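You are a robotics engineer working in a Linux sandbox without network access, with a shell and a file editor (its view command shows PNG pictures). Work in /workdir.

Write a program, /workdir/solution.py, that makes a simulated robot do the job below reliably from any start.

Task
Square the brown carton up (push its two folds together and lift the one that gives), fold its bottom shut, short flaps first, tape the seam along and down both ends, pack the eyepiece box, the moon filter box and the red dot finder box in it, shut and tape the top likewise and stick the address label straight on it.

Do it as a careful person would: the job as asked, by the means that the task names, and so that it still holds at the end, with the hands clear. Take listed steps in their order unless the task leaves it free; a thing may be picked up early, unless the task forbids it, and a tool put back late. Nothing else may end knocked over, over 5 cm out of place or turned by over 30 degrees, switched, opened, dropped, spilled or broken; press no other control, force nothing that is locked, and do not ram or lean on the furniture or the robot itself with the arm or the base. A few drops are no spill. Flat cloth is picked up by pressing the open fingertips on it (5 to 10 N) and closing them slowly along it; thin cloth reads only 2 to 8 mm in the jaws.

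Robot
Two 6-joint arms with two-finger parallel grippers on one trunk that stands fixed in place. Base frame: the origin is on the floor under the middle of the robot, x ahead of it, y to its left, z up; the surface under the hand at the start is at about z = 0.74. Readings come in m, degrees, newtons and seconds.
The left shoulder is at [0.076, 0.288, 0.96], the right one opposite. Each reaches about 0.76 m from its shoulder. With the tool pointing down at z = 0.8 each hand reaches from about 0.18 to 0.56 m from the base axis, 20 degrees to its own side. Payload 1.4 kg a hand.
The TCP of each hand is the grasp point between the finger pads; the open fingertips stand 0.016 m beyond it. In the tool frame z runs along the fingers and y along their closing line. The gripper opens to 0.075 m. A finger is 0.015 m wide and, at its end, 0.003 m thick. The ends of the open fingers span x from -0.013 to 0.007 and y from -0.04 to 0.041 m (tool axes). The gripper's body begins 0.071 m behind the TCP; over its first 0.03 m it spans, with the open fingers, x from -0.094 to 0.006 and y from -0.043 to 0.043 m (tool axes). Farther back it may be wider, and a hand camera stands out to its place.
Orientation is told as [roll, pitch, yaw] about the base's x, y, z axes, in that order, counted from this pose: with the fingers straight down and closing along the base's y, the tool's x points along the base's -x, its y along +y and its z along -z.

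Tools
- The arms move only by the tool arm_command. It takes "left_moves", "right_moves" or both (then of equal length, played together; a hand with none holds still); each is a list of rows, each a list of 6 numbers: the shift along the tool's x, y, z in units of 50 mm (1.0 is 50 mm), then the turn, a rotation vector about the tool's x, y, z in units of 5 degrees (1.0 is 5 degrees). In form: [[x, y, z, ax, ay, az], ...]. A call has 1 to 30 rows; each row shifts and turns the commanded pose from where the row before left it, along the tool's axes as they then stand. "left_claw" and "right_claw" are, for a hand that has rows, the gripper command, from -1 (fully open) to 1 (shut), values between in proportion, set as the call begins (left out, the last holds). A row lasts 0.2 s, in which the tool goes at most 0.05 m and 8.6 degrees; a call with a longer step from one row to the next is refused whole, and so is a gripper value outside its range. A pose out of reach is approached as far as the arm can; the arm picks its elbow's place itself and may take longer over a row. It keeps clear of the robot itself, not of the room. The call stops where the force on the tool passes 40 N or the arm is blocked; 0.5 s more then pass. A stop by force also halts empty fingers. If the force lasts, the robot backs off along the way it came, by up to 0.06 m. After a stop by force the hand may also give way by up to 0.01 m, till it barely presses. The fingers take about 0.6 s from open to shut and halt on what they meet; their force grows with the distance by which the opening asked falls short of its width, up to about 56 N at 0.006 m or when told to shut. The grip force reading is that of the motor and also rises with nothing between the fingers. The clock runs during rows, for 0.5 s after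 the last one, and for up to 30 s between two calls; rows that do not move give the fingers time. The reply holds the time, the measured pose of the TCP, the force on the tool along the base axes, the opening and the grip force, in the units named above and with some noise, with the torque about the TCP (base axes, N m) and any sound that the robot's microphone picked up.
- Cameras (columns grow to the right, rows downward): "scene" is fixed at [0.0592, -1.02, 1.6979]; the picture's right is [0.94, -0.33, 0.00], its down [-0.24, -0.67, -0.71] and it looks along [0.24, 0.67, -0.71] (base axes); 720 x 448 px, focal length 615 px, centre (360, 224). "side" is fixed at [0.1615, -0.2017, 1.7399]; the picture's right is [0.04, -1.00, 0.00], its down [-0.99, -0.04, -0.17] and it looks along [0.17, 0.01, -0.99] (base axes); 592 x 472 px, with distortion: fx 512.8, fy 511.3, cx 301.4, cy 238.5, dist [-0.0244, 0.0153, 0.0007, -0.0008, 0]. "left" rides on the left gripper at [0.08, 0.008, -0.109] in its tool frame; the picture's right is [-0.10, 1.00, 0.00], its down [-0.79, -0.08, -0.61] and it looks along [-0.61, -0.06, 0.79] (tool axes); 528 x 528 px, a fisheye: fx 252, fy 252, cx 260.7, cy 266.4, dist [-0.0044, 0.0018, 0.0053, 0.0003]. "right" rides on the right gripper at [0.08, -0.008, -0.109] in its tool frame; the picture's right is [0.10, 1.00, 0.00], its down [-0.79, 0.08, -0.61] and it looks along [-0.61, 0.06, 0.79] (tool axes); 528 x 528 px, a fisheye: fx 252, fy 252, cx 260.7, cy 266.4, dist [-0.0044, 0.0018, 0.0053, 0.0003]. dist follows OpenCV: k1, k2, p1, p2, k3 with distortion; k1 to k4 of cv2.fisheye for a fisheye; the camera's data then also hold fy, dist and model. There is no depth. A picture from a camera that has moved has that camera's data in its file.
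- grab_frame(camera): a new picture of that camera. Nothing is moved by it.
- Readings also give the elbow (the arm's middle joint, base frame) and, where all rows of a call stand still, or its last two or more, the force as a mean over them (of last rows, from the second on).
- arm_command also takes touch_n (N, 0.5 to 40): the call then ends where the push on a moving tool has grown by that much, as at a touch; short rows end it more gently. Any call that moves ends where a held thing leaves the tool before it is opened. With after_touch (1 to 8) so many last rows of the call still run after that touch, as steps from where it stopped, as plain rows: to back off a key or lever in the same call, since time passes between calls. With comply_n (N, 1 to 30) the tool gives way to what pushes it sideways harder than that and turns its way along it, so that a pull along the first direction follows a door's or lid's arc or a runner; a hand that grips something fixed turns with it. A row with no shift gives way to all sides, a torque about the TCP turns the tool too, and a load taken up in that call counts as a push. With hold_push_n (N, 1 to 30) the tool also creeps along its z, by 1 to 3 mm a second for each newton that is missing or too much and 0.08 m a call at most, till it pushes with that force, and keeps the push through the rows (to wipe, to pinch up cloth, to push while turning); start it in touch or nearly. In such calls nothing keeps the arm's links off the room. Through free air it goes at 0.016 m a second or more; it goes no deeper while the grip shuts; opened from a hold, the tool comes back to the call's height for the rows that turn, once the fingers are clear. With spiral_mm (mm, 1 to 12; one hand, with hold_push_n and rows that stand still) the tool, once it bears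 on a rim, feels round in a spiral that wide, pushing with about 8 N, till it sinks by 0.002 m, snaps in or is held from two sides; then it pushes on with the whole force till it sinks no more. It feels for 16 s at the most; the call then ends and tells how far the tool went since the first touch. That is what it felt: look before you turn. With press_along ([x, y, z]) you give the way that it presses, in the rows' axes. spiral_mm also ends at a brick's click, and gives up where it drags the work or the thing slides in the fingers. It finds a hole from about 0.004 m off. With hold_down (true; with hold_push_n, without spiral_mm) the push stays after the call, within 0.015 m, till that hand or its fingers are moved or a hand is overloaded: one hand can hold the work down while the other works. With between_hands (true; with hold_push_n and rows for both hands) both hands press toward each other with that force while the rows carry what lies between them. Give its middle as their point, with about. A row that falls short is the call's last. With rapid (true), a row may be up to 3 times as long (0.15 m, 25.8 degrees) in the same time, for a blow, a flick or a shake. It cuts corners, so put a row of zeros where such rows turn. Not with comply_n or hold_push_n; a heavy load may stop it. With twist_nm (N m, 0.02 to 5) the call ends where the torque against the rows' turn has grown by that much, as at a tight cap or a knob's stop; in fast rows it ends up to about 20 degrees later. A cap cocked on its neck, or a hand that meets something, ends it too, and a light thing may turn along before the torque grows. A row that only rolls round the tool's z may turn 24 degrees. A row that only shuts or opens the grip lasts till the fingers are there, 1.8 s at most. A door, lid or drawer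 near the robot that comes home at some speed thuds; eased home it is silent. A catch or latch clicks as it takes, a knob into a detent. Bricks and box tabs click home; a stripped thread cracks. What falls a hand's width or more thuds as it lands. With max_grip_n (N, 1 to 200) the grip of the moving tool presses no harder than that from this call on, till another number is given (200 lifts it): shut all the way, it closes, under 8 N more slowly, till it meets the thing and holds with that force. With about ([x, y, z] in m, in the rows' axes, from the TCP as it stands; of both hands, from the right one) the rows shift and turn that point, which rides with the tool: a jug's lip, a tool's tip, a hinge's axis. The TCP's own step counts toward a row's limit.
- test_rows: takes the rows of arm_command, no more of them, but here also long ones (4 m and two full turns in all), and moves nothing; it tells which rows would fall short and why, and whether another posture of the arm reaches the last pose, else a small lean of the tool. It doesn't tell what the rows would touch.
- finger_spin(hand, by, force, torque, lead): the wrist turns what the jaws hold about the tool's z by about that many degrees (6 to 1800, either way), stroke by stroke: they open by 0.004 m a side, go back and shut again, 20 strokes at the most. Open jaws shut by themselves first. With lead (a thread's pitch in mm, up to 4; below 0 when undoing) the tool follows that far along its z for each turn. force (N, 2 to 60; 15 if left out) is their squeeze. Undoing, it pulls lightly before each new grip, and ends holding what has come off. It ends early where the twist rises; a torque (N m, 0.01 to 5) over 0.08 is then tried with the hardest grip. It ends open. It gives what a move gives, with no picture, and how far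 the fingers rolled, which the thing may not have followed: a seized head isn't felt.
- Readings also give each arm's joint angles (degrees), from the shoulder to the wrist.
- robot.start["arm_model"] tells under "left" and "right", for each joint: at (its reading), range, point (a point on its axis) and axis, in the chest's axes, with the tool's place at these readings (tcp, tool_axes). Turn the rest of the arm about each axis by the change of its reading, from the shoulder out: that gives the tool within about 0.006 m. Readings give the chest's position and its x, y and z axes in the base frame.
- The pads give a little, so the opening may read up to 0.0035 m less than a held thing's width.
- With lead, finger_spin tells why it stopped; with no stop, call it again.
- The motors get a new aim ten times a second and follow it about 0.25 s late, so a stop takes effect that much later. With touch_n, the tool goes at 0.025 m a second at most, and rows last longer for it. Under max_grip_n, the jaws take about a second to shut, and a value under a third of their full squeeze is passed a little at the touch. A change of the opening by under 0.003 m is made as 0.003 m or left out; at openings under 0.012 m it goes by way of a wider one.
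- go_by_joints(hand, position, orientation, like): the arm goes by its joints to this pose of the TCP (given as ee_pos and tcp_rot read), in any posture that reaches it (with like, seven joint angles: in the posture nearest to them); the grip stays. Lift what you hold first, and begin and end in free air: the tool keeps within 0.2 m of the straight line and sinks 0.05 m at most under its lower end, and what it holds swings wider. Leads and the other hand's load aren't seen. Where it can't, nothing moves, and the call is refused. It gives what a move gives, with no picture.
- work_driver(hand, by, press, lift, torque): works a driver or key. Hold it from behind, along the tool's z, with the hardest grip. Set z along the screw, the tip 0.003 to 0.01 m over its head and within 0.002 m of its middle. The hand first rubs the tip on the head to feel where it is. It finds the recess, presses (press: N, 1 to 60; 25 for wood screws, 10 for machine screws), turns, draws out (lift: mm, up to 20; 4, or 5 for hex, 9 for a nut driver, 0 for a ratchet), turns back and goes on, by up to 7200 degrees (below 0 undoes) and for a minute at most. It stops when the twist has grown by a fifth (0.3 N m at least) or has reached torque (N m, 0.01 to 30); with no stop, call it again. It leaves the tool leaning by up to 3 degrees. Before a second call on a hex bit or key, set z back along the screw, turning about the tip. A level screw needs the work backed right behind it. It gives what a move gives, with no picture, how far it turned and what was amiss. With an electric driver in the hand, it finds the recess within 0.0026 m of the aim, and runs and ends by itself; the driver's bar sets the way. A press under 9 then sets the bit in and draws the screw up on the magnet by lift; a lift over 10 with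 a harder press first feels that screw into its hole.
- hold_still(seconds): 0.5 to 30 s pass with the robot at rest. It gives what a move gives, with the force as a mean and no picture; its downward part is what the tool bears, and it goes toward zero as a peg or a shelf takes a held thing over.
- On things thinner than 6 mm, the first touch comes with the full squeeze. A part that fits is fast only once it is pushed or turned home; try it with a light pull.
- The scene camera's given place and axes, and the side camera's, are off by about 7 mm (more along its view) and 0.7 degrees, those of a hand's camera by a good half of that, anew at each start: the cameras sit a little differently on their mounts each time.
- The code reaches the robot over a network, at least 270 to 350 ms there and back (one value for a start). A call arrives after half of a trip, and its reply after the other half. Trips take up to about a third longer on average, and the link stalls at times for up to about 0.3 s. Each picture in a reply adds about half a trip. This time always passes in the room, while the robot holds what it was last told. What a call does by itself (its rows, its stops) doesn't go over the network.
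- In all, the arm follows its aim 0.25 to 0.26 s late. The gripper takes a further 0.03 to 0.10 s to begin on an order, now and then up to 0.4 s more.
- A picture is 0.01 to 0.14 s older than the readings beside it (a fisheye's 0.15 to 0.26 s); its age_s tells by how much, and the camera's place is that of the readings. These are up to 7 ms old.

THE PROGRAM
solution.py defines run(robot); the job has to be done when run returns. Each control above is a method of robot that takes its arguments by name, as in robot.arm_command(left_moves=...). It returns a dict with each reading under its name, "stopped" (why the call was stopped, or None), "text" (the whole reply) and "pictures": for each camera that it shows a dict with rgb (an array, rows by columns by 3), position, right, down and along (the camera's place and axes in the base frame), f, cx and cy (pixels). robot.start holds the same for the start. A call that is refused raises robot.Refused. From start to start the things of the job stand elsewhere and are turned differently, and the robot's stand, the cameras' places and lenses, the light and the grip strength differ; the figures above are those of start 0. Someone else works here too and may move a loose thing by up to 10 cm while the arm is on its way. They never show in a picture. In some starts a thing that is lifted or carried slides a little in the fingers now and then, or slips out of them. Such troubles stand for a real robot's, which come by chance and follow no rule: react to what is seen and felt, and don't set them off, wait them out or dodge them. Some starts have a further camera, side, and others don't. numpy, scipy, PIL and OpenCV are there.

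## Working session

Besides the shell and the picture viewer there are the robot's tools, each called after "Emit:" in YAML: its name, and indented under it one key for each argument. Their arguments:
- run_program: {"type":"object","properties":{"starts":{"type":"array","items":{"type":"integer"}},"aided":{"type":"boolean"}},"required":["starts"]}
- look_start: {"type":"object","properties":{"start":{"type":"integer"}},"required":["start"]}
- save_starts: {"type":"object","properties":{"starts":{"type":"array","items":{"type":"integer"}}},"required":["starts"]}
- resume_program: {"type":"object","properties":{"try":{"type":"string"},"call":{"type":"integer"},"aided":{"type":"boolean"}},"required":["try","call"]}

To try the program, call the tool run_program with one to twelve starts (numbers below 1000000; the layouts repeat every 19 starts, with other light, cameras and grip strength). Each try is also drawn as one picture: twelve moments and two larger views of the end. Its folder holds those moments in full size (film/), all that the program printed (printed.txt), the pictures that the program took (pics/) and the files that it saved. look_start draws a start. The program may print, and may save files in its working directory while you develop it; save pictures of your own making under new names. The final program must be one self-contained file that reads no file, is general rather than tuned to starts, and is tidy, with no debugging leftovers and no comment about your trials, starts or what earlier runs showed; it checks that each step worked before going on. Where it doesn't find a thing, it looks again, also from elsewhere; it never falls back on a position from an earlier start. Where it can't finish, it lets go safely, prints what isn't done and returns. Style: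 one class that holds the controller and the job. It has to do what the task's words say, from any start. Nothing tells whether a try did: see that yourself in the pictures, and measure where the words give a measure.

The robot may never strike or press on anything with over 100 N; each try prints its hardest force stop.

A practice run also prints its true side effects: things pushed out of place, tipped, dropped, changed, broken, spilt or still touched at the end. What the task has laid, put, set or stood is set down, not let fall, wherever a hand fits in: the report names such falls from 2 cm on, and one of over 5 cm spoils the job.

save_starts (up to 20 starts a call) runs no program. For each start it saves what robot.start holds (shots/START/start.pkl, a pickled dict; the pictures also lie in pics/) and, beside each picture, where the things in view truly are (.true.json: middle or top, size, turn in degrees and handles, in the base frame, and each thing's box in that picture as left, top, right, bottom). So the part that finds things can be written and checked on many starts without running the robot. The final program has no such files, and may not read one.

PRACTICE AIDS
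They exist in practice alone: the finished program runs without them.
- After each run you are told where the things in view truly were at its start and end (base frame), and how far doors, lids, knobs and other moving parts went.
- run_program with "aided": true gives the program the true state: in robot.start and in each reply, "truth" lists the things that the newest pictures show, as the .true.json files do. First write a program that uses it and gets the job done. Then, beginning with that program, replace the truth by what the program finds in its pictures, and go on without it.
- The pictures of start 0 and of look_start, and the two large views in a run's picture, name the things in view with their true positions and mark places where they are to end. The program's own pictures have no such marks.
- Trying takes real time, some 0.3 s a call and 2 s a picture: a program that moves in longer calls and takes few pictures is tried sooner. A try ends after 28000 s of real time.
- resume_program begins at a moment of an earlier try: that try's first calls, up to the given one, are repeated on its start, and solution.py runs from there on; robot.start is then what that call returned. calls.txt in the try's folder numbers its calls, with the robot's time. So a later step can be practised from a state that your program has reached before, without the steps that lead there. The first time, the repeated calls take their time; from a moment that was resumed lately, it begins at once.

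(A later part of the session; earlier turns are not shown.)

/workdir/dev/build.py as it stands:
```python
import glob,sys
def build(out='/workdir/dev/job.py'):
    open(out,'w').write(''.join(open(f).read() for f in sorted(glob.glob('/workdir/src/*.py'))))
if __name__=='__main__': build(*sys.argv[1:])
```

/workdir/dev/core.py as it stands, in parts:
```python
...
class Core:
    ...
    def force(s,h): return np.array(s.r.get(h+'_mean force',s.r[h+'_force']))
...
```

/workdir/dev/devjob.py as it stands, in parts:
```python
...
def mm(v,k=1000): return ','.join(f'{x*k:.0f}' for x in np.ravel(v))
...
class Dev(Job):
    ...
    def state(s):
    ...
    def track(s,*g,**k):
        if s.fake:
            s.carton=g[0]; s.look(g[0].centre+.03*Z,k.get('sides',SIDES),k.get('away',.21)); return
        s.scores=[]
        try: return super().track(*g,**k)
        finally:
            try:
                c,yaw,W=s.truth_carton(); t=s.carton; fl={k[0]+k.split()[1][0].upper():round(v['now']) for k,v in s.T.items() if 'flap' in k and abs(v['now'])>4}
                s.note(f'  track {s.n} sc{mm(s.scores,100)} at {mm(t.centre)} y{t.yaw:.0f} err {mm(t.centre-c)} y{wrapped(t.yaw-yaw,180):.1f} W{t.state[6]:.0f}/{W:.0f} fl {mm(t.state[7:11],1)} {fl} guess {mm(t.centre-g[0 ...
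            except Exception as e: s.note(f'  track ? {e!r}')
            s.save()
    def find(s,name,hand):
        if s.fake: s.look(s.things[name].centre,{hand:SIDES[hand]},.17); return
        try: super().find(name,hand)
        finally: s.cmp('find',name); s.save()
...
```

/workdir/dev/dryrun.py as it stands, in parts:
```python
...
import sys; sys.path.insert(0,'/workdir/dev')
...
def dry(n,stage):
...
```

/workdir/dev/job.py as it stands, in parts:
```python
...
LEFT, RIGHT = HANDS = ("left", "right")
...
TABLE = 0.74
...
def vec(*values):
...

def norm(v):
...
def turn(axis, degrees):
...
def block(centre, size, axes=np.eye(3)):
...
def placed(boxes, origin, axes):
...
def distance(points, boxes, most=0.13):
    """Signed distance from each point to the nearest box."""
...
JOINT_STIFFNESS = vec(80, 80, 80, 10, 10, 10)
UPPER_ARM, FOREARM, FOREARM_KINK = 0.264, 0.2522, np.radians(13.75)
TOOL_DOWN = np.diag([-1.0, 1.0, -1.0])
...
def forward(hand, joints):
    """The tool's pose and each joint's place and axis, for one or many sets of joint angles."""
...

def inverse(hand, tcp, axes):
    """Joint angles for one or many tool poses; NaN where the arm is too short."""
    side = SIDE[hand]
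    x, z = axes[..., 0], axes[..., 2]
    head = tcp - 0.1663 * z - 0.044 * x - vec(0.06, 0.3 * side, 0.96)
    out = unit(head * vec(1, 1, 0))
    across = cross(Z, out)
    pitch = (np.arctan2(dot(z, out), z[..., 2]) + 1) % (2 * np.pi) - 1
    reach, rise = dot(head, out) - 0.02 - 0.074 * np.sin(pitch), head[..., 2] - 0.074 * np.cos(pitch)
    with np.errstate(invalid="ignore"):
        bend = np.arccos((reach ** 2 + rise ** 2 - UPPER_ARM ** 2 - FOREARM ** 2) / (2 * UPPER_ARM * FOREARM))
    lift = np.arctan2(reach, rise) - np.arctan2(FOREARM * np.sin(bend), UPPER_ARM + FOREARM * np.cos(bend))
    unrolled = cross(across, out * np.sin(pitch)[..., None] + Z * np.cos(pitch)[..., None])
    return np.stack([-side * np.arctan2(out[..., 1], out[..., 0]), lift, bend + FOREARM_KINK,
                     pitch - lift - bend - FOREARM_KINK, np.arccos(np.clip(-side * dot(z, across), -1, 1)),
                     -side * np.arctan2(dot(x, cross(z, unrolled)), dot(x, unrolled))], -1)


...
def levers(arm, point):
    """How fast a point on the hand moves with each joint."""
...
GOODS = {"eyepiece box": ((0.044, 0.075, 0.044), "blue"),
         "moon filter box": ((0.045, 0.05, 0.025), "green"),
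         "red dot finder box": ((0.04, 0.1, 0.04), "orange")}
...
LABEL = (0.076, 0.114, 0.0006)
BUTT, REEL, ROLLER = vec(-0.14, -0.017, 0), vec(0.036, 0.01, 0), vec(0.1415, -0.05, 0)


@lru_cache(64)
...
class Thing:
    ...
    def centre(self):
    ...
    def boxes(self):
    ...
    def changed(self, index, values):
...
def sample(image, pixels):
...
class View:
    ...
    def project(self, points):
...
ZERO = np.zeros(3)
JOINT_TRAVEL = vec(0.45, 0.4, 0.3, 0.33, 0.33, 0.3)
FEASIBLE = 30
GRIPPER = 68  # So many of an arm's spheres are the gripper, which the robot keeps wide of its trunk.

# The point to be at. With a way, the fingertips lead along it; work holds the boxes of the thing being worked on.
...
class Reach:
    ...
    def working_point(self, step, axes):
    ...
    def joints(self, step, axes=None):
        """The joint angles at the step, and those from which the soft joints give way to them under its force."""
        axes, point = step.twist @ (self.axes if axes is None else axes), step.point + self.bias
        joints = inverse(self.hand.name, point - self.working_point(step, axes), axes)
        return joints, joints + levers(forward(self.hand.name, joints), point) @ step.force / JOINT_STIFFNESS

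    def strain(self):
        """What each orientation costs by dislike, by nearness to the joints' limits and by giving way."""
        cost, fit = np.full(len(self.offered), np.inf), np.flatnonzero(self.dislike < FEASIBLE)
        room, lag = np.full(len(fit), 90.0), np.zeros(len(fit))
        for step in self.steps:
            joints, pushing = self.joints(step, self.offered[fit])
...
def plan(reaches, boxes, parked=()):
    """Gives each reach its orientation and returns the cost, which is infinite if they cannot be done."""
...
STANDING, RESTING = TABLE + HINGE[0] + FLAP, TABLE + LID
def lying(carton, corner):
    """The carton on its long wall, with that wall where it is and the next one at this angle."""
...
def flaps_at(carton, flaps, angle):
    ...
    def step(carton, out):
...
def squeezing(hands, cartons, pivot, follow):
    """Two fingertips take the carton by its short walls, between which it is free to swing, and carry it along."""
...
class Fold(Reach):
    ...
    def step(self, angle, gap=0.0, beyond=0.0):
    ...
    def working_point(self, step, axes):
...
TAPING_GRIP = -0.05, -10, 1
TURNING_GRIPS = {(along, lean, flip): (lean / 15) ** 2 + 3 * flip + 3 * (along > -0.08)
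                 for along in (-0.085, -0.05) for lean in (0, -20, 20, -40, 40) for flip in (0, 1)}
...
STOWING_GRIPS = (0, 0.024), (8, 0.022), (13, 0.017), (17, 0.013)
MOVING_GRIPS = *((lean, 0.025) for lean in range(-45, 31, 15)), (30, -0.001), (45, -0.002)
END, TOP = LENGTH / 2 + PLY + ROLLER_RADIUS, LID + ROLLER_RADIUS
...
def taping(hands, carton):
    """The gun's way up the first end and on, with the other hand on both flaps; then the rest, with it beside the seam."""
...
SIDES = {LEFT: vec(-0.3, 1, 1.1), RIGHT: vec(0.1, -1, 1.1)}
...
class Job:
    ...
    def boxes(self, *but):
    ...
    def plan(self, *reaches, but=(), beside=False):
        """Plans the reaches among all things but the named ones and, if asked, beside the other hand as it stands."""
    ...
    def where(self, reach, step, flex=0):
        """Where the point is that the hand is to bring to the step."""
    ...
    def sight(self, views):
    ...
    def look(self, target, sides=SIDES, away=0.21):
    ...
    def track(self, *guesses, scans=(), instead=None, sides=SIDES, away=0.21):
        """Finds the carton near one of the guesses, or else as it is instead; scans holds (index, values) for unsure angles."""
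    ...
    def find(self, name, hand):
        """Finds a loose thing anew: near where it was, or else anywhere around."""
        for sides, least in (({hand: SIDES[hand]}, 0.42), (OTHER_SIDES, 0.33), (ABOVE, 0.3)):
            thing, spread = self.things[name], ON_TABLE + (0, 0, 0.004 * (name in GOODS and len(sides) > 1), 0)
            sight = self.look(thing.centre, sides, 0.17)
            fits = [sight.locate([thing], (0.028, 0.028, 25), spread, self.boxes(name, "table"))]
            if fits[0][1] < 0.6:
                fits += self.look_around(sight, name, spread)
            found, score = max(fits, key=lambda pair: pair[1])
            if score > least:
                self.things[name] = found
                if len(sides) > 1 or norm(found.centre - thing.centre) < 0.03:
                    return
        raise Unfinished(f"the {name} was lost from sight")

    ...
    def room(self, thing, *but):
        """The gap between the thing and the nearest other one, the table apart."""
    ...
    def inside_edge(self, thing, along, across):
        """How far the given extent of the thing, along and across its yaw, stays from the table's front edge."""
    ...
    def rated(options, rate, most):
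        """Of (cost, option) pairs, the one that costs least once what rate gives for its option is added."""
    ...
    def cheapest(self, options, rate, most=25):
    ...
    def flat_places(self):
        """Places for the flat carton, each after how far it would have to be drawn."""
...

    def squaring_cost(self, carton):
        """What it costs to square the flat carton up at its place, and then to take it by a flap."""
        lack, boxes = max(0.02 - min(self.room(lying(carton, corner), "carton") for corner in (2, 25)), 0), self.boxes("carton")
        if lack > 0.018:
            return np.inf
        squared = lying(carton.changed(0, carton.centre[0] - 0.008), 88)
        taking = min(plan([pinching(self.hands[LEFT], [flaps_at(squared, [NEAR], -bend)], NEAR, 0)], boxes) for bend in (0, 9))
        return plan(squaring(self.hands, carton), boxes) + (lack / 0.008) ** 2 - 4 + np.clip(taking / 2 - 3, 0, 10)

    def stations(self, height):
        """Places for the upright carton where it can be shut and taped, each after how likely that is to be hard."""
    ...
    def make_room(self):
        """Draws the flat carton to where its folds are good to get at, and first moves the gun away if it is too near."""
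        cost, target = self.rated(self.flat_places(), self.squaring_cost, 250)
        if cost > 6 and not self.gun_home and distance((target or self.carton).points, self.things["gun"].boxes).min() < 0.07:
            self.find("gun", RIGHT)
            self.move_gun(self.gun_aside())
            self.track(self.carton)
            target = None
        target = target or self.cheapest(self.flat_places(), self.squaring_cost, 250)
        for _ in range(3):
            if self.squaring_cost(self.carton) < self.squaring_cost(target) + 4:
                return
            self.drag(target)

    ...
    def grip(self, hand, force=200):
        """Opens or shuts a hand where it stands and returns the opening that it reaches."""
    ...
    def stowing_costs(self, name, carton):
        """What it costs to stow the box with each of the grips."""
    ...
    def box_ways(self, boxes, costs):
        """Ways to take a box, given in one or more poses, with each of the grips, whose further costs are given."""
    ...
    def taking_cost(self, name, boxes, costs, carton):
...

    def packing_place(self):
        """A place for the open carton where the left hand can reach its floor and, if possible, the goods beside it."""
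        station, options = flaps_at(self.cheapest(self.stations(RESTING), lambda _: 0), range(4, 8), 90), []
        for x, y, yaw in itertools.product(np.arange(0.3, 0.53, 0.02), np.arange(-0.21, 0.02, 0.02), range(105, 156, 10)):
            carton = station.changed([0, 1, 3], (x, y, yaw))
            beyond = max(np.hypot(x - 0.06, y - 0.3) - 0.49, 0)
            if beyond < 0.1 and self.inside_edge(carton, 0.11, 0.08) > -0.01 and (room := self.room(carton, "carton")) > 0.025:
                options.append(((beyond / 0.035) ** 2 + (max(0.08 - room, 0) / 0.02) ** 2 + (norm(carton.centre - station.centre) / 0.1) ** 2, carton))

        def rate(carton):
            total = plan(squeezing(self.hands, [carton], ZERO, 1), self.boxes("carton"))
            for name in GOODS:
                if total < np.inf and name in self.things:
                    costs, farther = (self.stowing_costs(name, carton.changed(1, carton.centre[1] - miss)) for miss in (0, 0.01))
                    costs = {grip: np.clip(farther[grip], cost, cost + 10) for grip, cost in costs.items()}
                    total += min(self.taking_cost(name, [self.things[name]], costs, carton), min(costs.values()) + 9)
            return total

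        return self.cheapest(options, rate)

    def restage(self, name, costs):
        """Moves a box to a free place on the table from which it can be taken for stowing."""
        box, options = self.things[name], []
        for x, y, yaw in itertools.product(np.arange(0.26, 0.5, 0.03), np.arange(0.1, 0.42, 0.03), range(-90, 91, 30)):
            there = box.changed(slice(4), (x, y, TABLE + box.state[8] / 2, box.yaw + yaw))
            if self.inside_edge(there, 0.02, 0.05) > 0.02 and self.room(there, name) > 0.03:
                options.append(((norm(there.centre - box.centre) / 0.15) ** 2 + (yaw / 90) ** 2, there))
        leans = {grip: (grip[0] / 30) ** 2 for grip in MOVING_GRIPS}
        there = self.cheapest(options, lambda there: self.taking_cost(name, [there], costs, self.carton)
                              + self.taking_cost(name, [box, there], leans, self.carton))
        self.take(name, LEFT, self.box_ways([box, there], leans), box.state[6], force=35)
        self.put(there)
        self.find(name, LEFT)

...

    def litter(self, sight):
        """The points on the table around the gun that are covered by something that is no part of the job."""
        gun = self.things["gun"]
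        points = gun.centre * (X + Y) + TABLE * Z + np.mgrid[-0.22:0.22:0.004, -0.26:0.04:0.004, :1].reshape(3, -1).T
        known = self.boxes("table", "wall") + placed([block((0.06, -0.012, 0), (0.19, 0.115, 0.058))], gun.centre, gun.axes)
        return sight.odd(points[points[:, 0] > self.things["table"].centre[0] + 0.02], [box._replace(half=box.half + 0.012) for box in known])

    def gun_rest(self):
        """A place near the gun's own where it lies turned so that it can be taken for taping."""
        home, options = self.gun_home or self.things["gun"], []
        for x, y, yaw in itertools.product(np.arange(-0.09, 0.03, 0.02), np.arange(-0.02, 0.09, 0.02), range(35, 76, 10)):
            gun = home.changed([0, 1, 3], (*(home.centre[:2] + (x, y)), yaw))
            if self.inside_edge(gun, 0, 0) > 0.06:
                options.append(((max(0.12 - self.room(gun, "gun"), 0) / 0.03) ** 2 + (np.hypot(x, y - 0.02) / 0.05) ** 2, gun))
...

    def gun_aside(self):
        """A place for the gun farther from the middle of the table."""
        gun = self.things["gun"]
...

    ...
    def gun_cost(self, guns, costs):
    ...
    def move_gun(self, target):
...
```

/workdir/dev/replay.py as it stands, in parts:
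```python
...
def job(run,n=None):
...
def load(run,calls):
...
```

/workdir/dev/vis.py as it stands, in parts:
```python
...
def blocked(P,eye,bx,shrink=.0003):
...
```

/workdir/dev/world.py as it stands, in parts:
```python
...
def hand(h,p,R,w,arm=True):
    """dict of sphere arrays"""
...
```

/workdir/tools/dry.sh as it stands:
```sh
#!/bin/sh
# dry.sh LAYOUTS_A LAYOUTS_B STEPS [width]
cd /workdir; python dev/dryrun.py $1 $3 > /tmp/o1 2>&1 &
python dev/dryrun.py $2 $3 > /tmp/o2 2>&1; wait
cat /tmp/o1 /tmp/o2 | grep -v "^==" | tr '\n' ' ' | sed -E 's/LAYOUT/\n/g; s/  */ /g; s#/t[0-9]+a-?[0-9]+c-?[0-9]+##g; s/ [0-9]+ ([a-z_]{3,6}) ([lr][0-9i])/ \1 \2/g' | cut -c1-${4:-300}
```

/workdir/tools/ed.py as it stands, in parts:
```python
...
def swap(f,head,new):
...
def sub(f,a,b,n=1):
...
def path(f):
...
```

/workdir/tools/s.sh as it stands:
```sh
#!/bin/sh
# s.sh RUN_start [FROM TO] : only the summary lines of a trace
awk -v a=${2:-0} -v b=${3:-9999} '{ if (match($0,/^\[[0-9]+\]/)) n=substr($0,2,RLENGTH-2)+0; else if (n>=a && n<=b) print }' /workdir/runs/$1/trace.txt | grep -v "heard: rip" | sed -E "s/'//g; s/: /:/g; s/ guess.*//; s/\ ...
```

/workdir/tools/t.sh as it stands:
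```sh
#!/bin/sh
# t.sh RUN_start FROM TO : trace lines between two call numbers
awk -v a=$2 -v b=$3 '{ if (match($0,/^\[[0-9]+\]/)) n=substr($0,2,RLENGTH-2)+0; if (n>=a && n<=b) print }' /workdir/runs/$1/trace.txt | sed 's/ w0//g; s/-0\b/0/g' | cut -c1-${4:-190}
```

View /workdir/v/m.png

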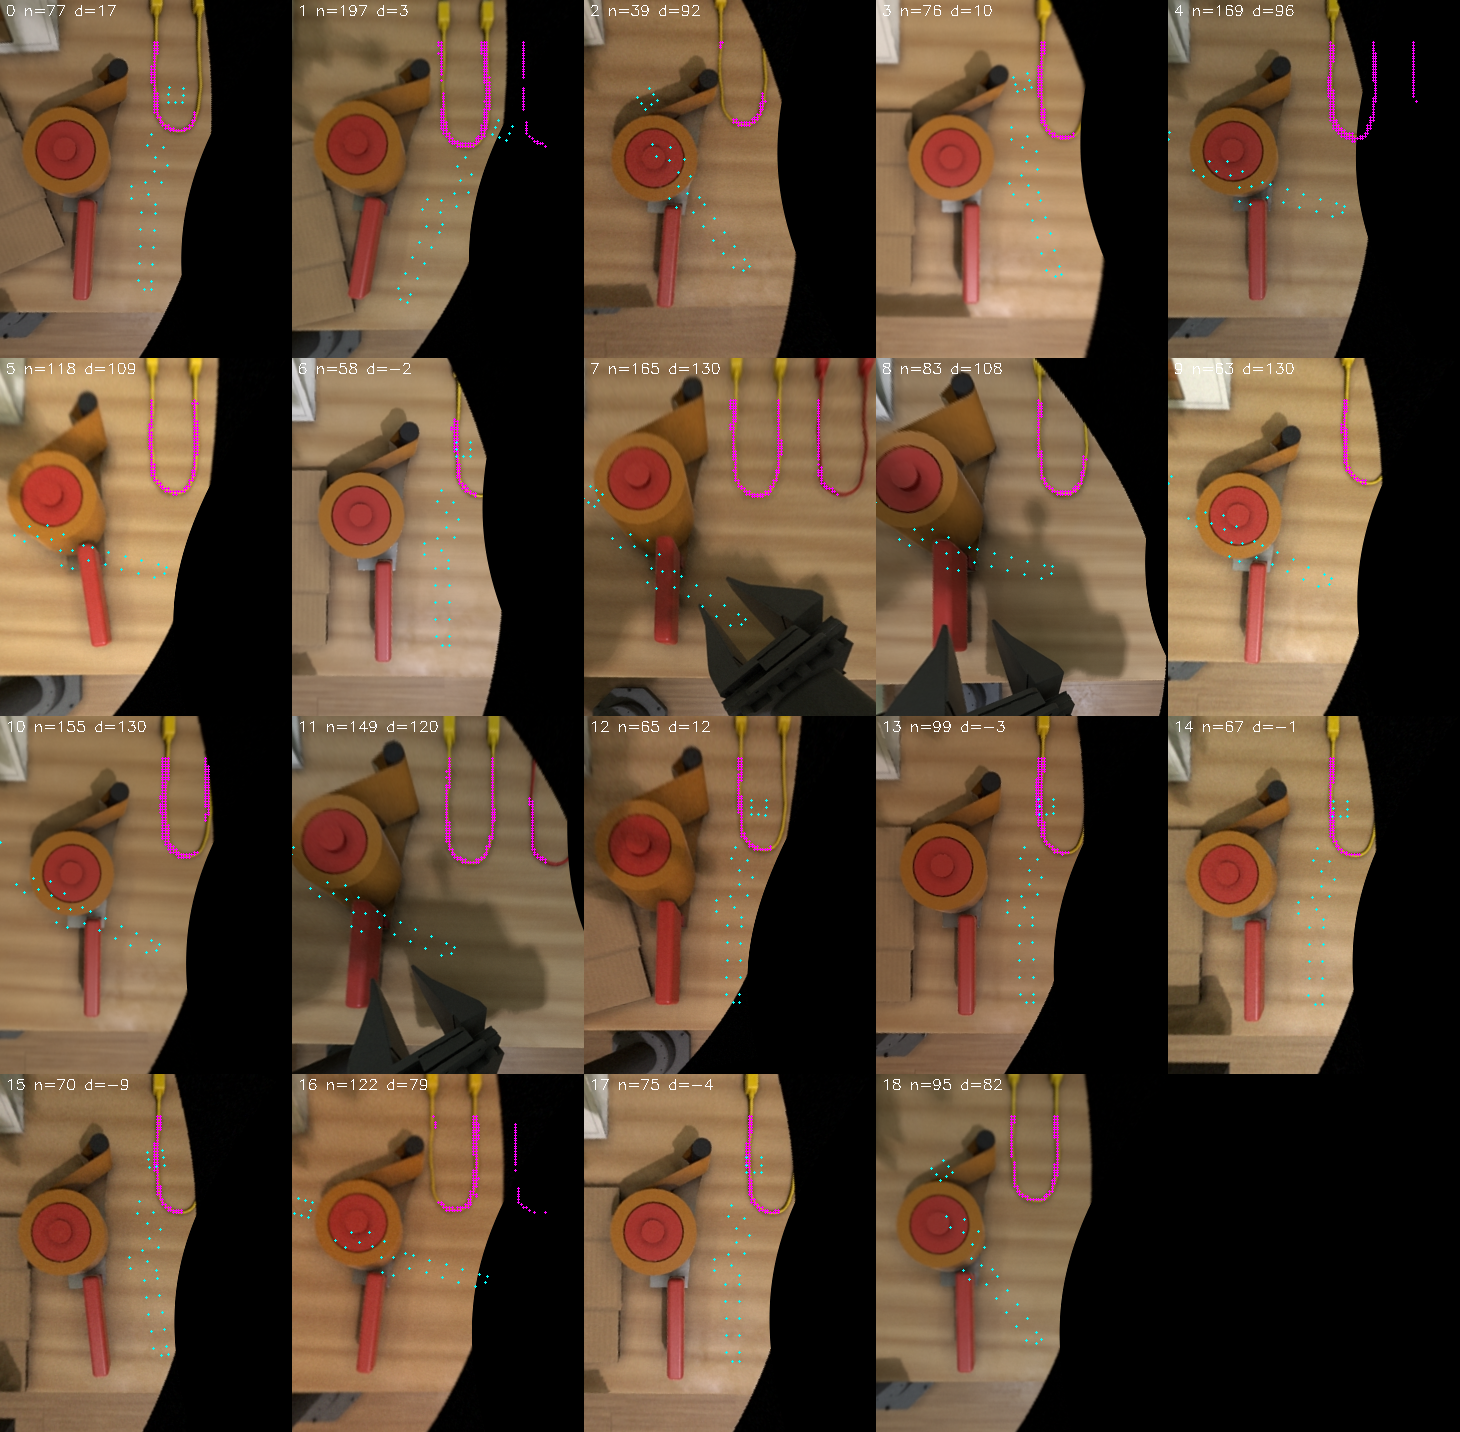

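```bash
cd /workdir; python - <<'EOF'
import sys; sys.path.insert(0,'tools')
from ed import *
swap('g','def litter','''    def gun_place(self, sight, options, rate):
        """The best of the places for the gun, away from whatever else shows on the table around it."""
        def outline(gun):
            return gun.boxes + placed([GUN_PLATE], gun.centre, gun.axes)

        gun, edge = self.things["gun"], self.things["table"].centre[0]
        points = gun.centre * (X + Y) + TABLE * Z + np.mgrid[-0.22:0.22:0.004, -0.34:0.04:0.004, :1].reshape(3, -1).T
        known = [box._replace(half=box.half + 0.012) for box in self.boxes("table", "wall") + outline(gun)]
        litter = np.vstack([sight.odd(points[points[:, 0] > edge + 0.02], known) + 0.02 * Z, ZERO])
        return self.cheapest([(cost + np.maximum(1 - distance(litter, outline(there)) / 0.025, 0).sum(), there)
                              for cost, there in options], rate, 60)
''')
swap('g','def gun_rest','''    def gun_rest(self, sight):
        """A place near the gun's own where it lies turned so that it can be taken for taping."""
        home, options = self.gun_home or self.things["gun"], []
        for x, y, yaw in itertools.product(np.arange(-0.09, 0.03, 0.02), np.arange(-0.02, 0.09, 0.02), range(35, 76, 10)):
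            gun = home.changed([0, 1, 3], (*(home.centre[:2] + (x, y)), yaw))
            if self.inside_edge(gun, 0, 0) > 0.06:
                options.append(((max(0.12 - self.room(gun, "gun"), 0) / 0.03) ** 2 + (np.hypot(x, y - 0.02) / 0.05) ** 2, gun))
        return self.gun_place(sight, options, lambda gun: self.gun_cost([gun], {TAPING_GRIP: 0})
                              + self.gun_cost([self.things["gun"], gun], TURNING_GRIPS))
''')
swap('g','def gun_aside','''    def gun_aside(self, sight):
        """A place for the gun that is well away from the flat carton and from where that is best squared."""
        gun, options = self.things.pop("gun"), []
        carton = np.vstack([self.carton.points, (self.rated(self.flat_places(), self.squaring_cost, 250)[1] or self.carton).points])
        self.things["gun"] = gun
        for x, y, yaw in itertools.product(np.arange(-0.07, 0.04, 0.015), np.arange(-0.16, 0, 0.015), range(-15, 91, 15)):
            there = gun.changed(slice(4), gun.state[:4] + (x, y, 0, yaw))
            if self.inside_edge(there, 0, 0) > 0.09:
                options.append(((max(0.065 - distance(carton, there.boxes).min(), 0) / 0.012) ** 2 + (np.hypot(x, y) / 0.1) ** 2, there))
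        return self.gun_place(sight, options, lambda there: self.gun_cost([gun, there], TURNING_GRIPS))
''')
sub('g','''            self.find("gun", RIGHT)
            self.move_gun(self.gun_aside())''','''            self.move_gun(self.gun_aside(self.find("gun", RIGHT)))''')
sub('g','''        self.find("gun", RIGHT)
        if self.gun_cost([self.things["gun"]], {TAPING_GRIP: 0}) > 8:
            self.move_gun(self.gun_rest())''','''        sight = self.find("gun", RIGHT)
        if self.gun_cost([self.things["gun"]], {TAPING_GRIP: 0}) > 8:
            self.move_gun(self.gun_rest(sight))''')
sub('f','''                if len(sides) > 1 or norm(found.centre - thing.centre) < 0.03:
                    return
''','''                if len(sides) > 1 or norm(found.centre - thing.centre) < 0.03:
                    return sight
''')
sub('f','"""Finds a loose thing anew: near where it was, or else anywhere around."""','"""Finds a loose thing anew, near where it was or else anywhere around, and returns the sight of it."""')
sub('b','''BUTT, REEL, ROLLER = vec(-0.14, -0.017, 0), vec(0.036, 0.01, 0), vec(0.1415, -0.05, 0)
''','''BUTT, REEL, ROLLER = vec(-0.14, -0.017, 0), vec(0.036, 0.01, 0), vec(0.1415, -0.05, 0)
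GUN_PLATE = block((0.06, -0.022, 0), (0.18, 0.05, 0.058), turn(Z, -10))
''')
sub('dev/devjob.py','''        if s.fake: s.look(s.things[name].centre,{hand:SIDES[hand]},.17); return
        try: super().find(name,hand)''','''        if s.fake:
            s.look(s.things[name].centre,{hand:SIDES[hand]},.17); g=s.gun_home or s.things['gun']
            class L:
                def odd(_,p,b): q=(p-g.centre)[:,:2]-(.09,-.15); q[:,0]=np.minimum(q[:,0],0); return p[abs(norm(q)-.035)<.002]
            return L()
        try: return super().find(name,hand)''')
EOF
python dev/build.py; cat > /tmp/p6.py <<'EOF'
import sys; sys.path.insert(0,'/workdir/dev')
from replay import *
import job as J
ims=[]
for run in sys.argv[2:]:
    txt=open(f'runs/{run}/trace.txt').read(); fs=[int(x) for x in re.findall(r'find (\d+) gun',txt)]
    n=fs[0]; j=job(run,n); vs,T,things=load(run,[n-1,n]); sight=Job.sight(j,vs); j2=job(run,fs[1])
    odd=sight.odd; LL=[]; sight.odd=lambda *a:(LL.append(odd(*a)),LL[-1])[1]
    t=time.time(); there=j.gun_aside(sight); L=LL[0]; t=time.time()-t; gun=j.things['gun']
    gc=j.gun_cost([gun,there],TURNING_GRIPS); j.things['gun']=there; tc=j.gun_cost([there],{TAPING_GRIP:0}); c1,tg=j.rated(j.flat_places(),j.squaring_cost,250); c0=j2.rated(j2.flat_places(),j2.squaring_cost,250)[0]
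    print(int(run.split('start')[1])%19,'t%.0f'%t,mm(there.centre-gun.centre),round(there.yaw),'move %.1f tape %.1f squaring %.1f was %.1f'%(gc,tc,c1,c0),'litter',round(1000*distance(L+0.02*Z,there.boxes+placed([GUN_PLATE],there.centre,there.axes)).min()))
    v=[v for v in sight.views if v.name=='right'][0]
    g=gun.centre; xs=np.arange(g[0]+0.28,g[0]-0.26,-0.0015); ys=np.arange(g[1]+0.12,g[1]-0.32,-0.0015)
    P=np.stack([*np.meshgrid(xs,ys,indexing='ij'),np.full((len(xs),len(ys)),TABLE)],-1)
    im=np.ascontiguousarray(sample(v.rgb,v.project(P))[...,::-1]); px=lambda p:(int((ys[0]-p[1])/0.0015),int((xs[0]-p[0])/0.0015))
    for p in L: cv2.circle(im,px(p),1,(255,0,255),-1)
    for p in there.points: cv2.circle(im,px(p),1,(255,255,0),-1)
    for p in tg.points: cv2.circle(im,px(p),1,(0,255,0),-1)
    ims.append(im[:358,:292])
while len(ims)%5: ims.append(ims[0]*0)
cv2.imwrite(sys.argv[1],np.vstack([np.hstack(ims[i:i+5]) for i in range(0,len(ims),5)]))
EOF
python /tmp/p6.py /tmp/a.png 081_start171 081_start172 080_start155 080_start158 081_start183 & python /tmp/p6.py /tmp/b.png 081_start184 080_start166 080_start167 081_start188; wait; python -c "
import cv2,numpy as np; cv2.imwrite('v/m.png',np.vstack([cv2.imread('/tmp/a.png'),cv2.imread('/tmp/b.png')]))"
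```

```text
13 t24 5,-70,0 15 move 0.7 tape inf squaring 5.5 was 5.5 litter 25
14 t18 -10,-70,0 14 move 0.7 tape 3.5 squaring 9.9 was 9.9 litter 26
15 t7 -10,-70,0 22 move 0.7 tape 0.0 squaring 5.6 was 5.6 litter 31
17 t20 5,-70,0 15 move 0.7 tape 3.2 squaring 4.1 was 4.1 litter 29
0 t10 -10,-85,0 26 move 0.7 tape 0.0 squaring 6.8 was 6.8 litter 24
1 t9 -70,-115,0 -25 move 0.7 tape inf squaring 16.5 was 16.5 litter 25
3 t16 -10,-85,0 31 move 0.7 tape 0.1 squaring 2.5 was 2.5 litter 41
6 t17 5,-70,0 15 move 0.7 tape inf squaring 4.6 was 4.6 litter 29
12 t27 -40,-100,0 29 move 0.7 tape 0.2 squaring 3.7 was 3.7 litter 24
```

View /workdir/v/m.png

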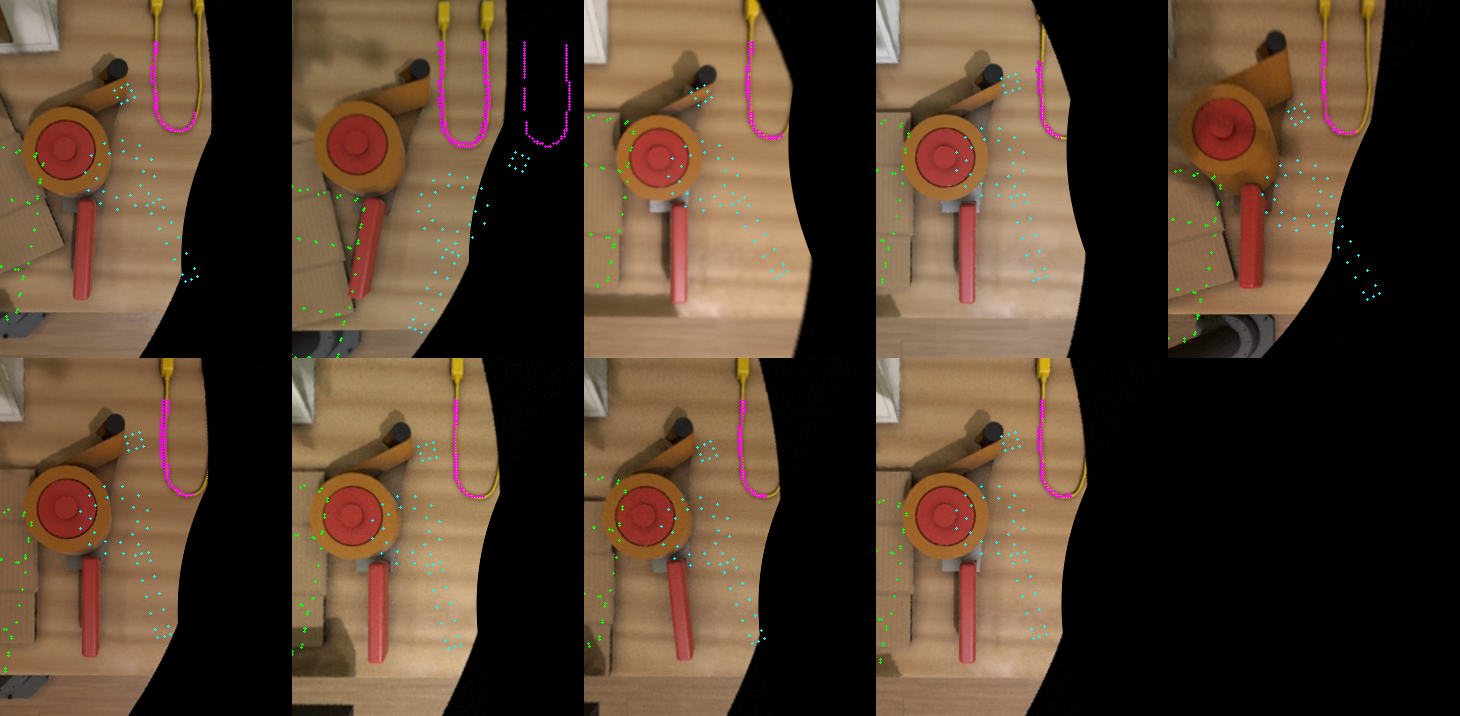

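```bash
cd /workdir; python - <<'EOF'
import sys; sys.path.insert(0,'tools')
from ed import *
sub('g','''    def squaring_cost(self, carton):
        """What it costs to square the flat carton up at its place, and then to take it by a flap."""
        lack, boxes = max(0.02 - min(self.room(lying(carton, corner), "carton") for corner in (2, 25)), 0), self.boxes("carton")
''','''    def squaring_cost(self, carton, but=("carton",)):
        """What it costs to square the flat carton up at its place, and then to take it by a flap."""
        lack, boxes = max(0.02 - min(self.room(lying(carton, corner), *but) for corner in (2, 25)), 0), self.boxes(*but)
''')
sub('g','''            self.move_gun(self.gun_aside(self.find("gun", RIGHT)))
            self.track(self.carton)
            target = None
        target = target or self.cheapest(self.flat_places(), self.squaring_cost, 250)
        for _ in range(3):
            if self.squaring_cost(self.carton) < self.squaring_cost(target) + 4:
''','''            target = self.cheapest(self.flat_places(), partial(self.squaring_cost, but=("carton", "gun")), 250)
            self.move_gun(self.gun_aside(self.find("gun", RIGHT), target))
            self.track(self.carton)
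        for _ in range(3):
            if not target or self.squaring_cost(self.carton) < self.squaring_cost(target) + 4:
''')
swap('g','def gun_aside','''    def gun_aside(self, sight, target):
        """A place for the gun that is well away from the flat carton and from the target to which that is to be drawn."""
        gun, carton, options = self.things["gun"], np.vstack([self.carton.points, target.points]), []
        for x, y, yaw in itertools.product(np.arange(-0.07, 0.04, 0.015), np.arange(-0.16, 0, 0.015), range(-15, 91, 15)):
            there = gun.changed(slice(4), gun.state[:4] + (x, y, 0, yaw))
            if self.inside_edge(there, 0, 0) > 0.1:
                options.append(((max(0.065 - distance(carton, there.boxes).min(), 0) / 0.012) ** 2 + (np.hypot(x, y) / 0.1) ** 2, there))
        return self.gun_place(sight, options, lambda there: self.gun_cost([gun, there], TURNING_GRIPS))
''')
sub('a','''def inverse(hand, tcp, axes):
    """Joint angles for one or many tool poses; NaN where the arm is too short."""''','''def inverse(hand, tcp, axes, slack=0.0):
    """Joint angles for one or many tool poses; NaN where the arm is too short by more than the slack."""''')
sub('a','''    with np.errstate(invalid="ignore"):
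        bend = np.arccos((reach ** 2 + rise ** 2 - UPPER_ARM ** 2 - FOREARM ** 2) / (2 * UPPER_ARM * FOREARM))
''','''    span = np.hypot(reach, rise)
    span = np.where(span < LONGEST + slack, np.minimum(span, LONGEST), span)
    with np.errstate(invalid="ignore"):
        bend = np.arccos((span ** 2 - UPPER_ARM ** 2 - FOREARM ** 2) / (2 * UPPER_ARM * FOREARM))
''')
sub('a','''UPPER_ARM, FOREARM, FOREARM_KINK = 0.264, 0.2522, np.radians(13.75)''','''UPPER_ARM, FOREARM, LONGEST, FOREARM_KINK = 0.264, 0.2522, 0.513, np.radians(13.75)''')
sub('d','''        """The joint angles at the step, and those from which the soft joints give way to them under its force."""
        axes, point = step.twist @ (self.axes if axes is None else axes), step.point + self.bias
        joints = inverse(self.hand.name, point - self.working_point(step, axes), axes)
        return joints, joints + levers(forward(self.hand.name, joints), point) @ step.force / JOINT_STIFFNESS
''','''        """The joint angles at the step, and those from which the soft joints give way to them under its force.

        In the orientation that was chosen, the hand may fall a little short of the step or of its force."""
        chosen, point = axes is None, step.point + self.bias
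        axes = step.twist @ (self.axes if chosen else axes)
        joints = inverse(self.hand.name, point - self.working_point(step, axes), axes, 0.02 * chosen)
        rates = levers(forward(self.hand.name, joints), point)
        give = rates @ step.force / JOINT_STIFFNESS
        return joints, joints + (give / max(norm(give @ rates) / MOST_LAG, 1) if chosen else give)
''')
sub('d','''FEASIBLE = 30
''','''FEASIBLE = 30
MOST_LAG = 0.15  # The robot takes an arm that trails its command by much more for blocked.
''')
sub('g','''(room := self.room(carton, "carton")) > 0.025:
                options.append(((beyond''','''(room := self.room(carton, "carton")) > 0.015:
                options.append(((beyond''')
EOF
python dev/build.py; time tools/dry.sh 1 0 17 900
```

```text
 1 push_f l9.7 r8.8 overbe l0.3 r5.0 stand_ l4.5 r0.1 bend r4.4 l0.0 swing to 490,-200,818 y-70 Trying to pack the eyepiece box: there is no place where the hands can get at the work. CRASH 8: KeyError('dry') at let_go:204 < do:2483 < go:196 -> False 7 458 285 92 
 0 push_f l7.0 r4.0 bend r4.0 l0.0 swing to 490,-180,818 y-70 take l6.9 shift from 320,-210,793 y105 swing to 420,-165,793 y125 -> True 17 904 575 108 
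real	1m48.996s
user	3m19.840s
sys	0m0.647s
```

```bash
cd /workdir; cat > /tmp/p7.py <<'EOF'
import sys; sys.path.insert(0,'/workdir/dev')
from fake import *; from devjob import *
import job as J
from dryrun import dry
j=dry(int(sys.argv[1]),5)
station=flaps_at(j.cheapest(j.stations(RESTING), lambda _: 0), range(4, 8), 90)
leans = {grip: (grip[0] / 30) ** 2 for grip in MOVING_GRIPS}
out=[]
for x, y, yaw in itertools.product(np.arange(0.3, 0.53, 0.02), np.arange(-0.21, 0.02, 0.02), range(105, 156, 10)):
    carton = station.changed([0, 1, 3], (x, y, yaw))
    beyond = max(np.hypot(x - 0.06, y - 0.3) - 0.49, 0)
    if beyond < 0.1 and j.inside_edge(carton, 0.11, 0.08) > -0.03 and (room := j.room(carton, "carton")) > 0.012:
        pre=(beyond / 0.035) ** 2 + (max(0.08 - room, 0) / 0.02) ** 2 + (norm(carton.centre - station.centre) / 0.1) ** 2
        row=f'{x:.2f} {y:.2f} {yaw} e{1000*j.inside_edge(carton, 0.11, 0.08):.0f} r{1000*room:.0f} pre{pre:.0f} sq{plan(squeezing(j.hands, [carton], ZERO, 1), j.boxes("carton")):.0f}'
        for name in GOODS:
            c=j.stowing_costs(name,carton)
            if min(c.values())==np.inf: break
            f=j.stowing_costs(name,carton.changed(1,y-0.01))
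            row+=f' | {min(c.values()):.0f},{min(f.values()):.0f} t{j.taking_cost(name,[j.things[name]],c,carton):.0f} m{j.taking_cost(name,[j.things[name]],leans,carton):.0f}'
        else: print(row,flush=True)
EOF
time python /tmp/p7.py 1
```

```text
0.40 -0.17 105 e-21 r18 pre17 sq0 | 3,2 tinf m0 | 6,6 t7 m0 | 3,4 t3 m0
0.42 -0.15 125 e-24 r15 pre17 sq0 | 2,2 tinf m22 | 11,inf t11 m0 | 2,2 t2 m0
0.42 -0.15 135 e-30 r27 pre14 sq0 | 1,2 t21 m6 | 12,inf t12 m0 | 2,2 t2 m0
0.42 -0.13 135 e-30 r16 pre15 sq0 | 1,1 tinf minf | 8,8 t10 m0 | 1,2 t1 m0
0.42 -0.13 155 e-29 r25 pre12 sq4 | 5,5 tinf m14 | 7,7 t7 m0 | 5,6 t5 m0
0.44 -0.15 145 e-11 r25 pre16 sq1 | 2,2 t30 m10 | 13,inf t15 m0 | 2,2 t2 m0
0.44 -0.15 155 e-9 r35 pre13 sq4 | 5,6 tinf m5 | 11,11 t13 m0 | 6,7 t6 m0
0.44 -0.13 145 e-11 r14 pre17 sq1 | 1,1 tinf minf | 8,8 t10 m0 | 1,2 t1 m0
0.44 -0.13 155 e-9 r17 pre16 sq4 | 4,5 tinf minf | 7,10 t7 m0 | 5,5 t5 m0
0.46 -0.13 155 e11 r14 pre19 sq6 | 3,4 tinf minf | 10,10 t11 m0 | 4,5 t4 m0
real	0m10.835s
user	0m10.960s
sys	0m0.036s
```

```bash
cd /workdir; python - <<'EOF'
import sys; sys.path.insert(0,'tools')
from ed import *
sub('e','''MOVING_GRIPS = *((lean, 0.025) for lean in range(-45, 31, 15)), (30, -0.001), (45, -0.002)''',
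 '''MOVING_GRIPS = {grip: (grip[0] / 30) ** 2 for grip in [*((lean, 0.025) for lean in range(-45, 31, 15)), (30, -0.001), (45, -0.002)]}''')
sub('g','''        leans = {grip: (grip[0] / 30) ** 2 for grip in MOVING_GRIPS}
''','')
sub('g','self.taking_cost(name, [box, there], leans, self.carton))','self.taking_cost(name, [box, there], MOVING_GRIPS, self.carton))')
sub('g','self.box_ways([box, there], leans)','self.box_ways([box, there], MOVING_GRIPS)')
swap('g','def packing_place','''    def packing_place(self):
        """A place for the open carton where the left hand can reach its floor and, if possible, the goods beside it."""
        station, options = flaps_at(self.cheapest(self.stations(RESTING), lambda _: 0), range(4, 8), 90), []
        for x, y, yaw in itertools.product(np.arange(0.3, 0.53, 0.02), np.arange(-0.21, 0.02, 0.02), range(105, 156, 10)):
            carton = station.changed([0, 1, 3], (x, y, yaw))
            beyond, overhang = max(np.hypot(x - 0.06, y - 0.3) - 0.49, 0), max(-self.inside_edge(carton, 0.11, 0.08), 0)
            if beyond < 0.1 and overhang < 0.028 and (room := self.room(carton, "carton")) > 0.015:
                lacks = vec(beyond / 0.035, overhang / 0.015, max(0.08 - room, 0) / 0.02, norm(carton.centre - station.centre) / 0.1)
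                options.append((lacks @ lacks, carton))

        def rate(carton):
            total = plan(squeezing(self.hands, [carton], ZERO, 1), self.boxes("carton"))
            for name in GOODS:
                if total < np.inf and name in self.things:
                    costs, farther = (self.stowing_costs(name, carton.changed(1, carton.centre[1] - miss)) for miss in (0, 0.01))
                    costs = {grip: np.clip(farther[grip], cost, cost + 10) for grip, cost in costs.items()}
                    direct, restaged = self.taking_cost(name, [self.things[name]], costs, carton), min(costs.values()) + 8
                    total += direct if direct <= restaged else min(direct, restaged + self.taking_cost(name, [self.things[name]], MOVING_GRIPS, carton))
            return total

        return self.cheapest(options, rate)
''')
EOF
python dev/build.py; time tools/dry.sh 1:5,14:5,10:5 0:5,15:5,17:5 13 900
```

```text
 1 swing to 490,-200,818 y-70 lower_ l4.0 take l8.7 lower_ l5.0 take l4.4 lower_ l4.4 shift from 400,-170,793 y105 swing to 420,-210,793 y121 bend r4.2 l0.2 lay_ta l4.0 -> True 13 869 544 34 
 14 swing to 475,-160,818 y-90 take l6.3 take l14.1 shift from 360,-110,793 y115 swing to 360,-135,793 y125 -> True 13 836 528 110 
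 10 swing to 490,-180,818 y-70 shift from 360,-150,793 y105 swing to 400,-165,793 y125 -> True 13 784 493 47 
 0 swing to 490,-180,818 y-70 take l6.9 shift from 320,-210,793 y105 swing to 420,-165,793 y125 -> True 13 808 517 69 
 15 swing to 475,-200,818 y-90 take l7.1 lower_ l4.1 shift from 300,-210,793 y105 swing to 380,-150,793 y125 take r7.8 -> True 13 805 505 44 
 17 swing to 490,-140,818 y-80 -> True 13 770 495 66 
real	3m14.560s
user	6m11.792s
sys	0m0.470s
```

```bash
cd /workdir; n=$(grep -m1 "stowed.* red" runs/081_start171/trace.txt | awk '{print $2}'); tools/t.sh 081_start171 $((n-14)) $((n-3)) 170; grep -n "red d=" runs/081_start171/trace.txt | tail -4 | sed -E 's/\|l.*red d/ red d/' | cut -c1-120; tools/s.sh 081_start180 395 445 150; tools/s.sh 081_start176 455 500 150
```

```text
[395] 748 travel |l 351,-174,991 e3,8,2 F0,0,0 w40 |r 330,-401,1030 e0,-1,-2 F-1,0,0 held 27,-4,-2 red d=352,-181,969,105,28
[396] 749 close_ |l 351,-174,991 e3,8,2 F1,0,0 w40 |r 330,-401,1030 e0,0,-1 F0,0,0 held 27,-4,-2 
[397] 750 close_ |l 350,-180,996 e3,7,-3 F-1,2,-3 w40 |r 330,-401,1030 e0,0,-1 F0,0,-1 held 27,-4,-1 red d=352,-187,973,104,28
  stayed True 399 cart sc59 at 324,-205,793 y105 aim 1,-2 y0
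[400] 753 close_ |l 381,-193,926 e14,-3,28 F0,2,4 w40 |r 331,-401,1030 e0,-1,-1 F-1,0,-1 held 30,-4,-2 C=414,-179,791,-75,78 eyepi=363,-185,776,107,14 moon =397,-247,765,
[401] 754 close_ |l 349,-173,865 e4,6,-12 F3,-5,-1 w40 |r 331,-401,1030 e0,0,-1 F-1,0,-1 held 30,-5,-1 C=415,-172,792,-77,90 eyepi=368,-176,767,106,5 moon =402,-239,760,1
[402] 756 close_ |l 357,-185,896 e-1,2,2 F-2,3,-1 w40 |r 331,-401,1030 e0,-1,-1 F0,0,0 held 26,-2,-2 red d=357,-190,874,105,20
[403] 758 lower_ |l 361,-187,852 e-3,0,-1 F-2,3,-1 w40 |r 331,-401,1030 e0,-1,-1 F0,0,-1 held 26,-2,-2 red d=361,-190,829,104,15
[404] 759 set_do |l 361,-187,840 e-2,-1,10 F-1,0,4 w40 |r 331,-401,1030 e0,-1,-1 F-1,0,-1 held 26,-2,-2 red d=361,-190,817,104,15
[405] 761 grip |l 363,-189,837 e0,-3,7 F0,-1,1 w46 |r 331,-401,1030 e0,-1,-1 F-2,0,0 red d=365,-195,808,106,6
[406] 763 set_do |l 353,-185,995 e6,1,-11 F-1,1,-3 w46 |r 331,-401,1030 e0,0,-1 F0,0,0 
600:[502] 935 bend  red d=472,-175,786,149,65 fT=20
606:[505] 938 bend  red d=470,-173,786,150,65 fT=38
662:[554] 1021 lay_ta  red d=468,-175,785,151,62 fT=90 bT=90
770:[645] 1176 stick_  red d=467,-176,783,150,62 addre=420,-181,857,-134,12
 track 400 sc52 at 415,-81,793 y141 err 1,2,1 y-1.9 W89/91 fl -0,53,1,-0 {lB:90, fB:90, bB:90, lT:55, rB:90}
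 400 bend r2.6/t27a-90c-123 l0.3/t9a-150c180
 > right hand out of reach, approached as far as the arm can:row 1 (row 1:the arm would meet the other arm; short by 0.008 m and 1.0 degrees)
 > left hand out of reach, approached as far as the arm can:row 1 (row 1:the arm would meet the other arm; short by 0.011 m and 2.0 degrees)
 > right hand out of reach, approached as far as the arm can:row 1 (row 1:the arm would meet the other arm; short by 0.01 m and 3.0 degrees)
 track 420 sc35,56 at 357,-45,793 y144 err -0,4,1 y-0.2 W88/91 fl 1,56,0,34 {lB:90, fB:90, bB:90, lT:55, rB:90, rT:36}
 420 bend l7.3/t36a176c-129 r0.2/t27a-90c-73
 > left hand out of reach, approached as far as the arm can:row 2 (row 2:the arm would meet the robots body; short by 0.008 m and 1.0 degrees)
 > left hand out of reach, approached as far as the arm can:row 1 (row 1:the arm would meet the robots body; short by 0.002 m and 5.0 degrees)
 track 433 sc at 357,-45,793 y144 err 3,-6,1 y-3.2 W88/91 fl 1,65,0,65 {lB:90, fB:90, bB:90, lT:95, rB:90, rT:108}
 let go at 433
 track 440 sc64 at 356,-17,793 y134 err -2,-1,1 y-0.8 W89/91 fl -0,57,-0,70 {lB:90, fB:90, bB:90, lT:56, rB:90, rT:69}
 440 bend l0.9/t36a129c136 r2.3/t36a-90c-108
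 455 take r0.5/t10a-180c-0
 stayed True 461 gun sc50 at 438,-485,769 y75 err 6,-1,0 y0.0 aim 0,-1 y0
 466 lay_ta r1.6/t10a-178c0 l0.6/t24a145c145
 lineup 473 sc60,26 seen 42,-7,1 turn 0,1,-1 true 3,-41,-2
 let go at 473
 474 put rinf/t10a-178c0
 track 486 sc70 at 406,-72,793 y145 err -2,-0,1 y0.2 W89/91 fl 49,91,48,88 {lB:90, fB:90, bB:90, lT:91, fT:48, rB:90, bT:48, rT:88}
 find 489 gun sc61 at 441,-473,769 y74 err 2,2,0 y0.4
 489 park l0.5/t18a150c-149
 490 take r6.4/t10a-180c-0
 stayed True 495 gun sc56 at 441,-473,769 y74 err 2,2,0 y0.4 aim 6,-2 y-1
 499 lay_ta r7.6/t10a-179c0 l5.3/t42a145c145
```

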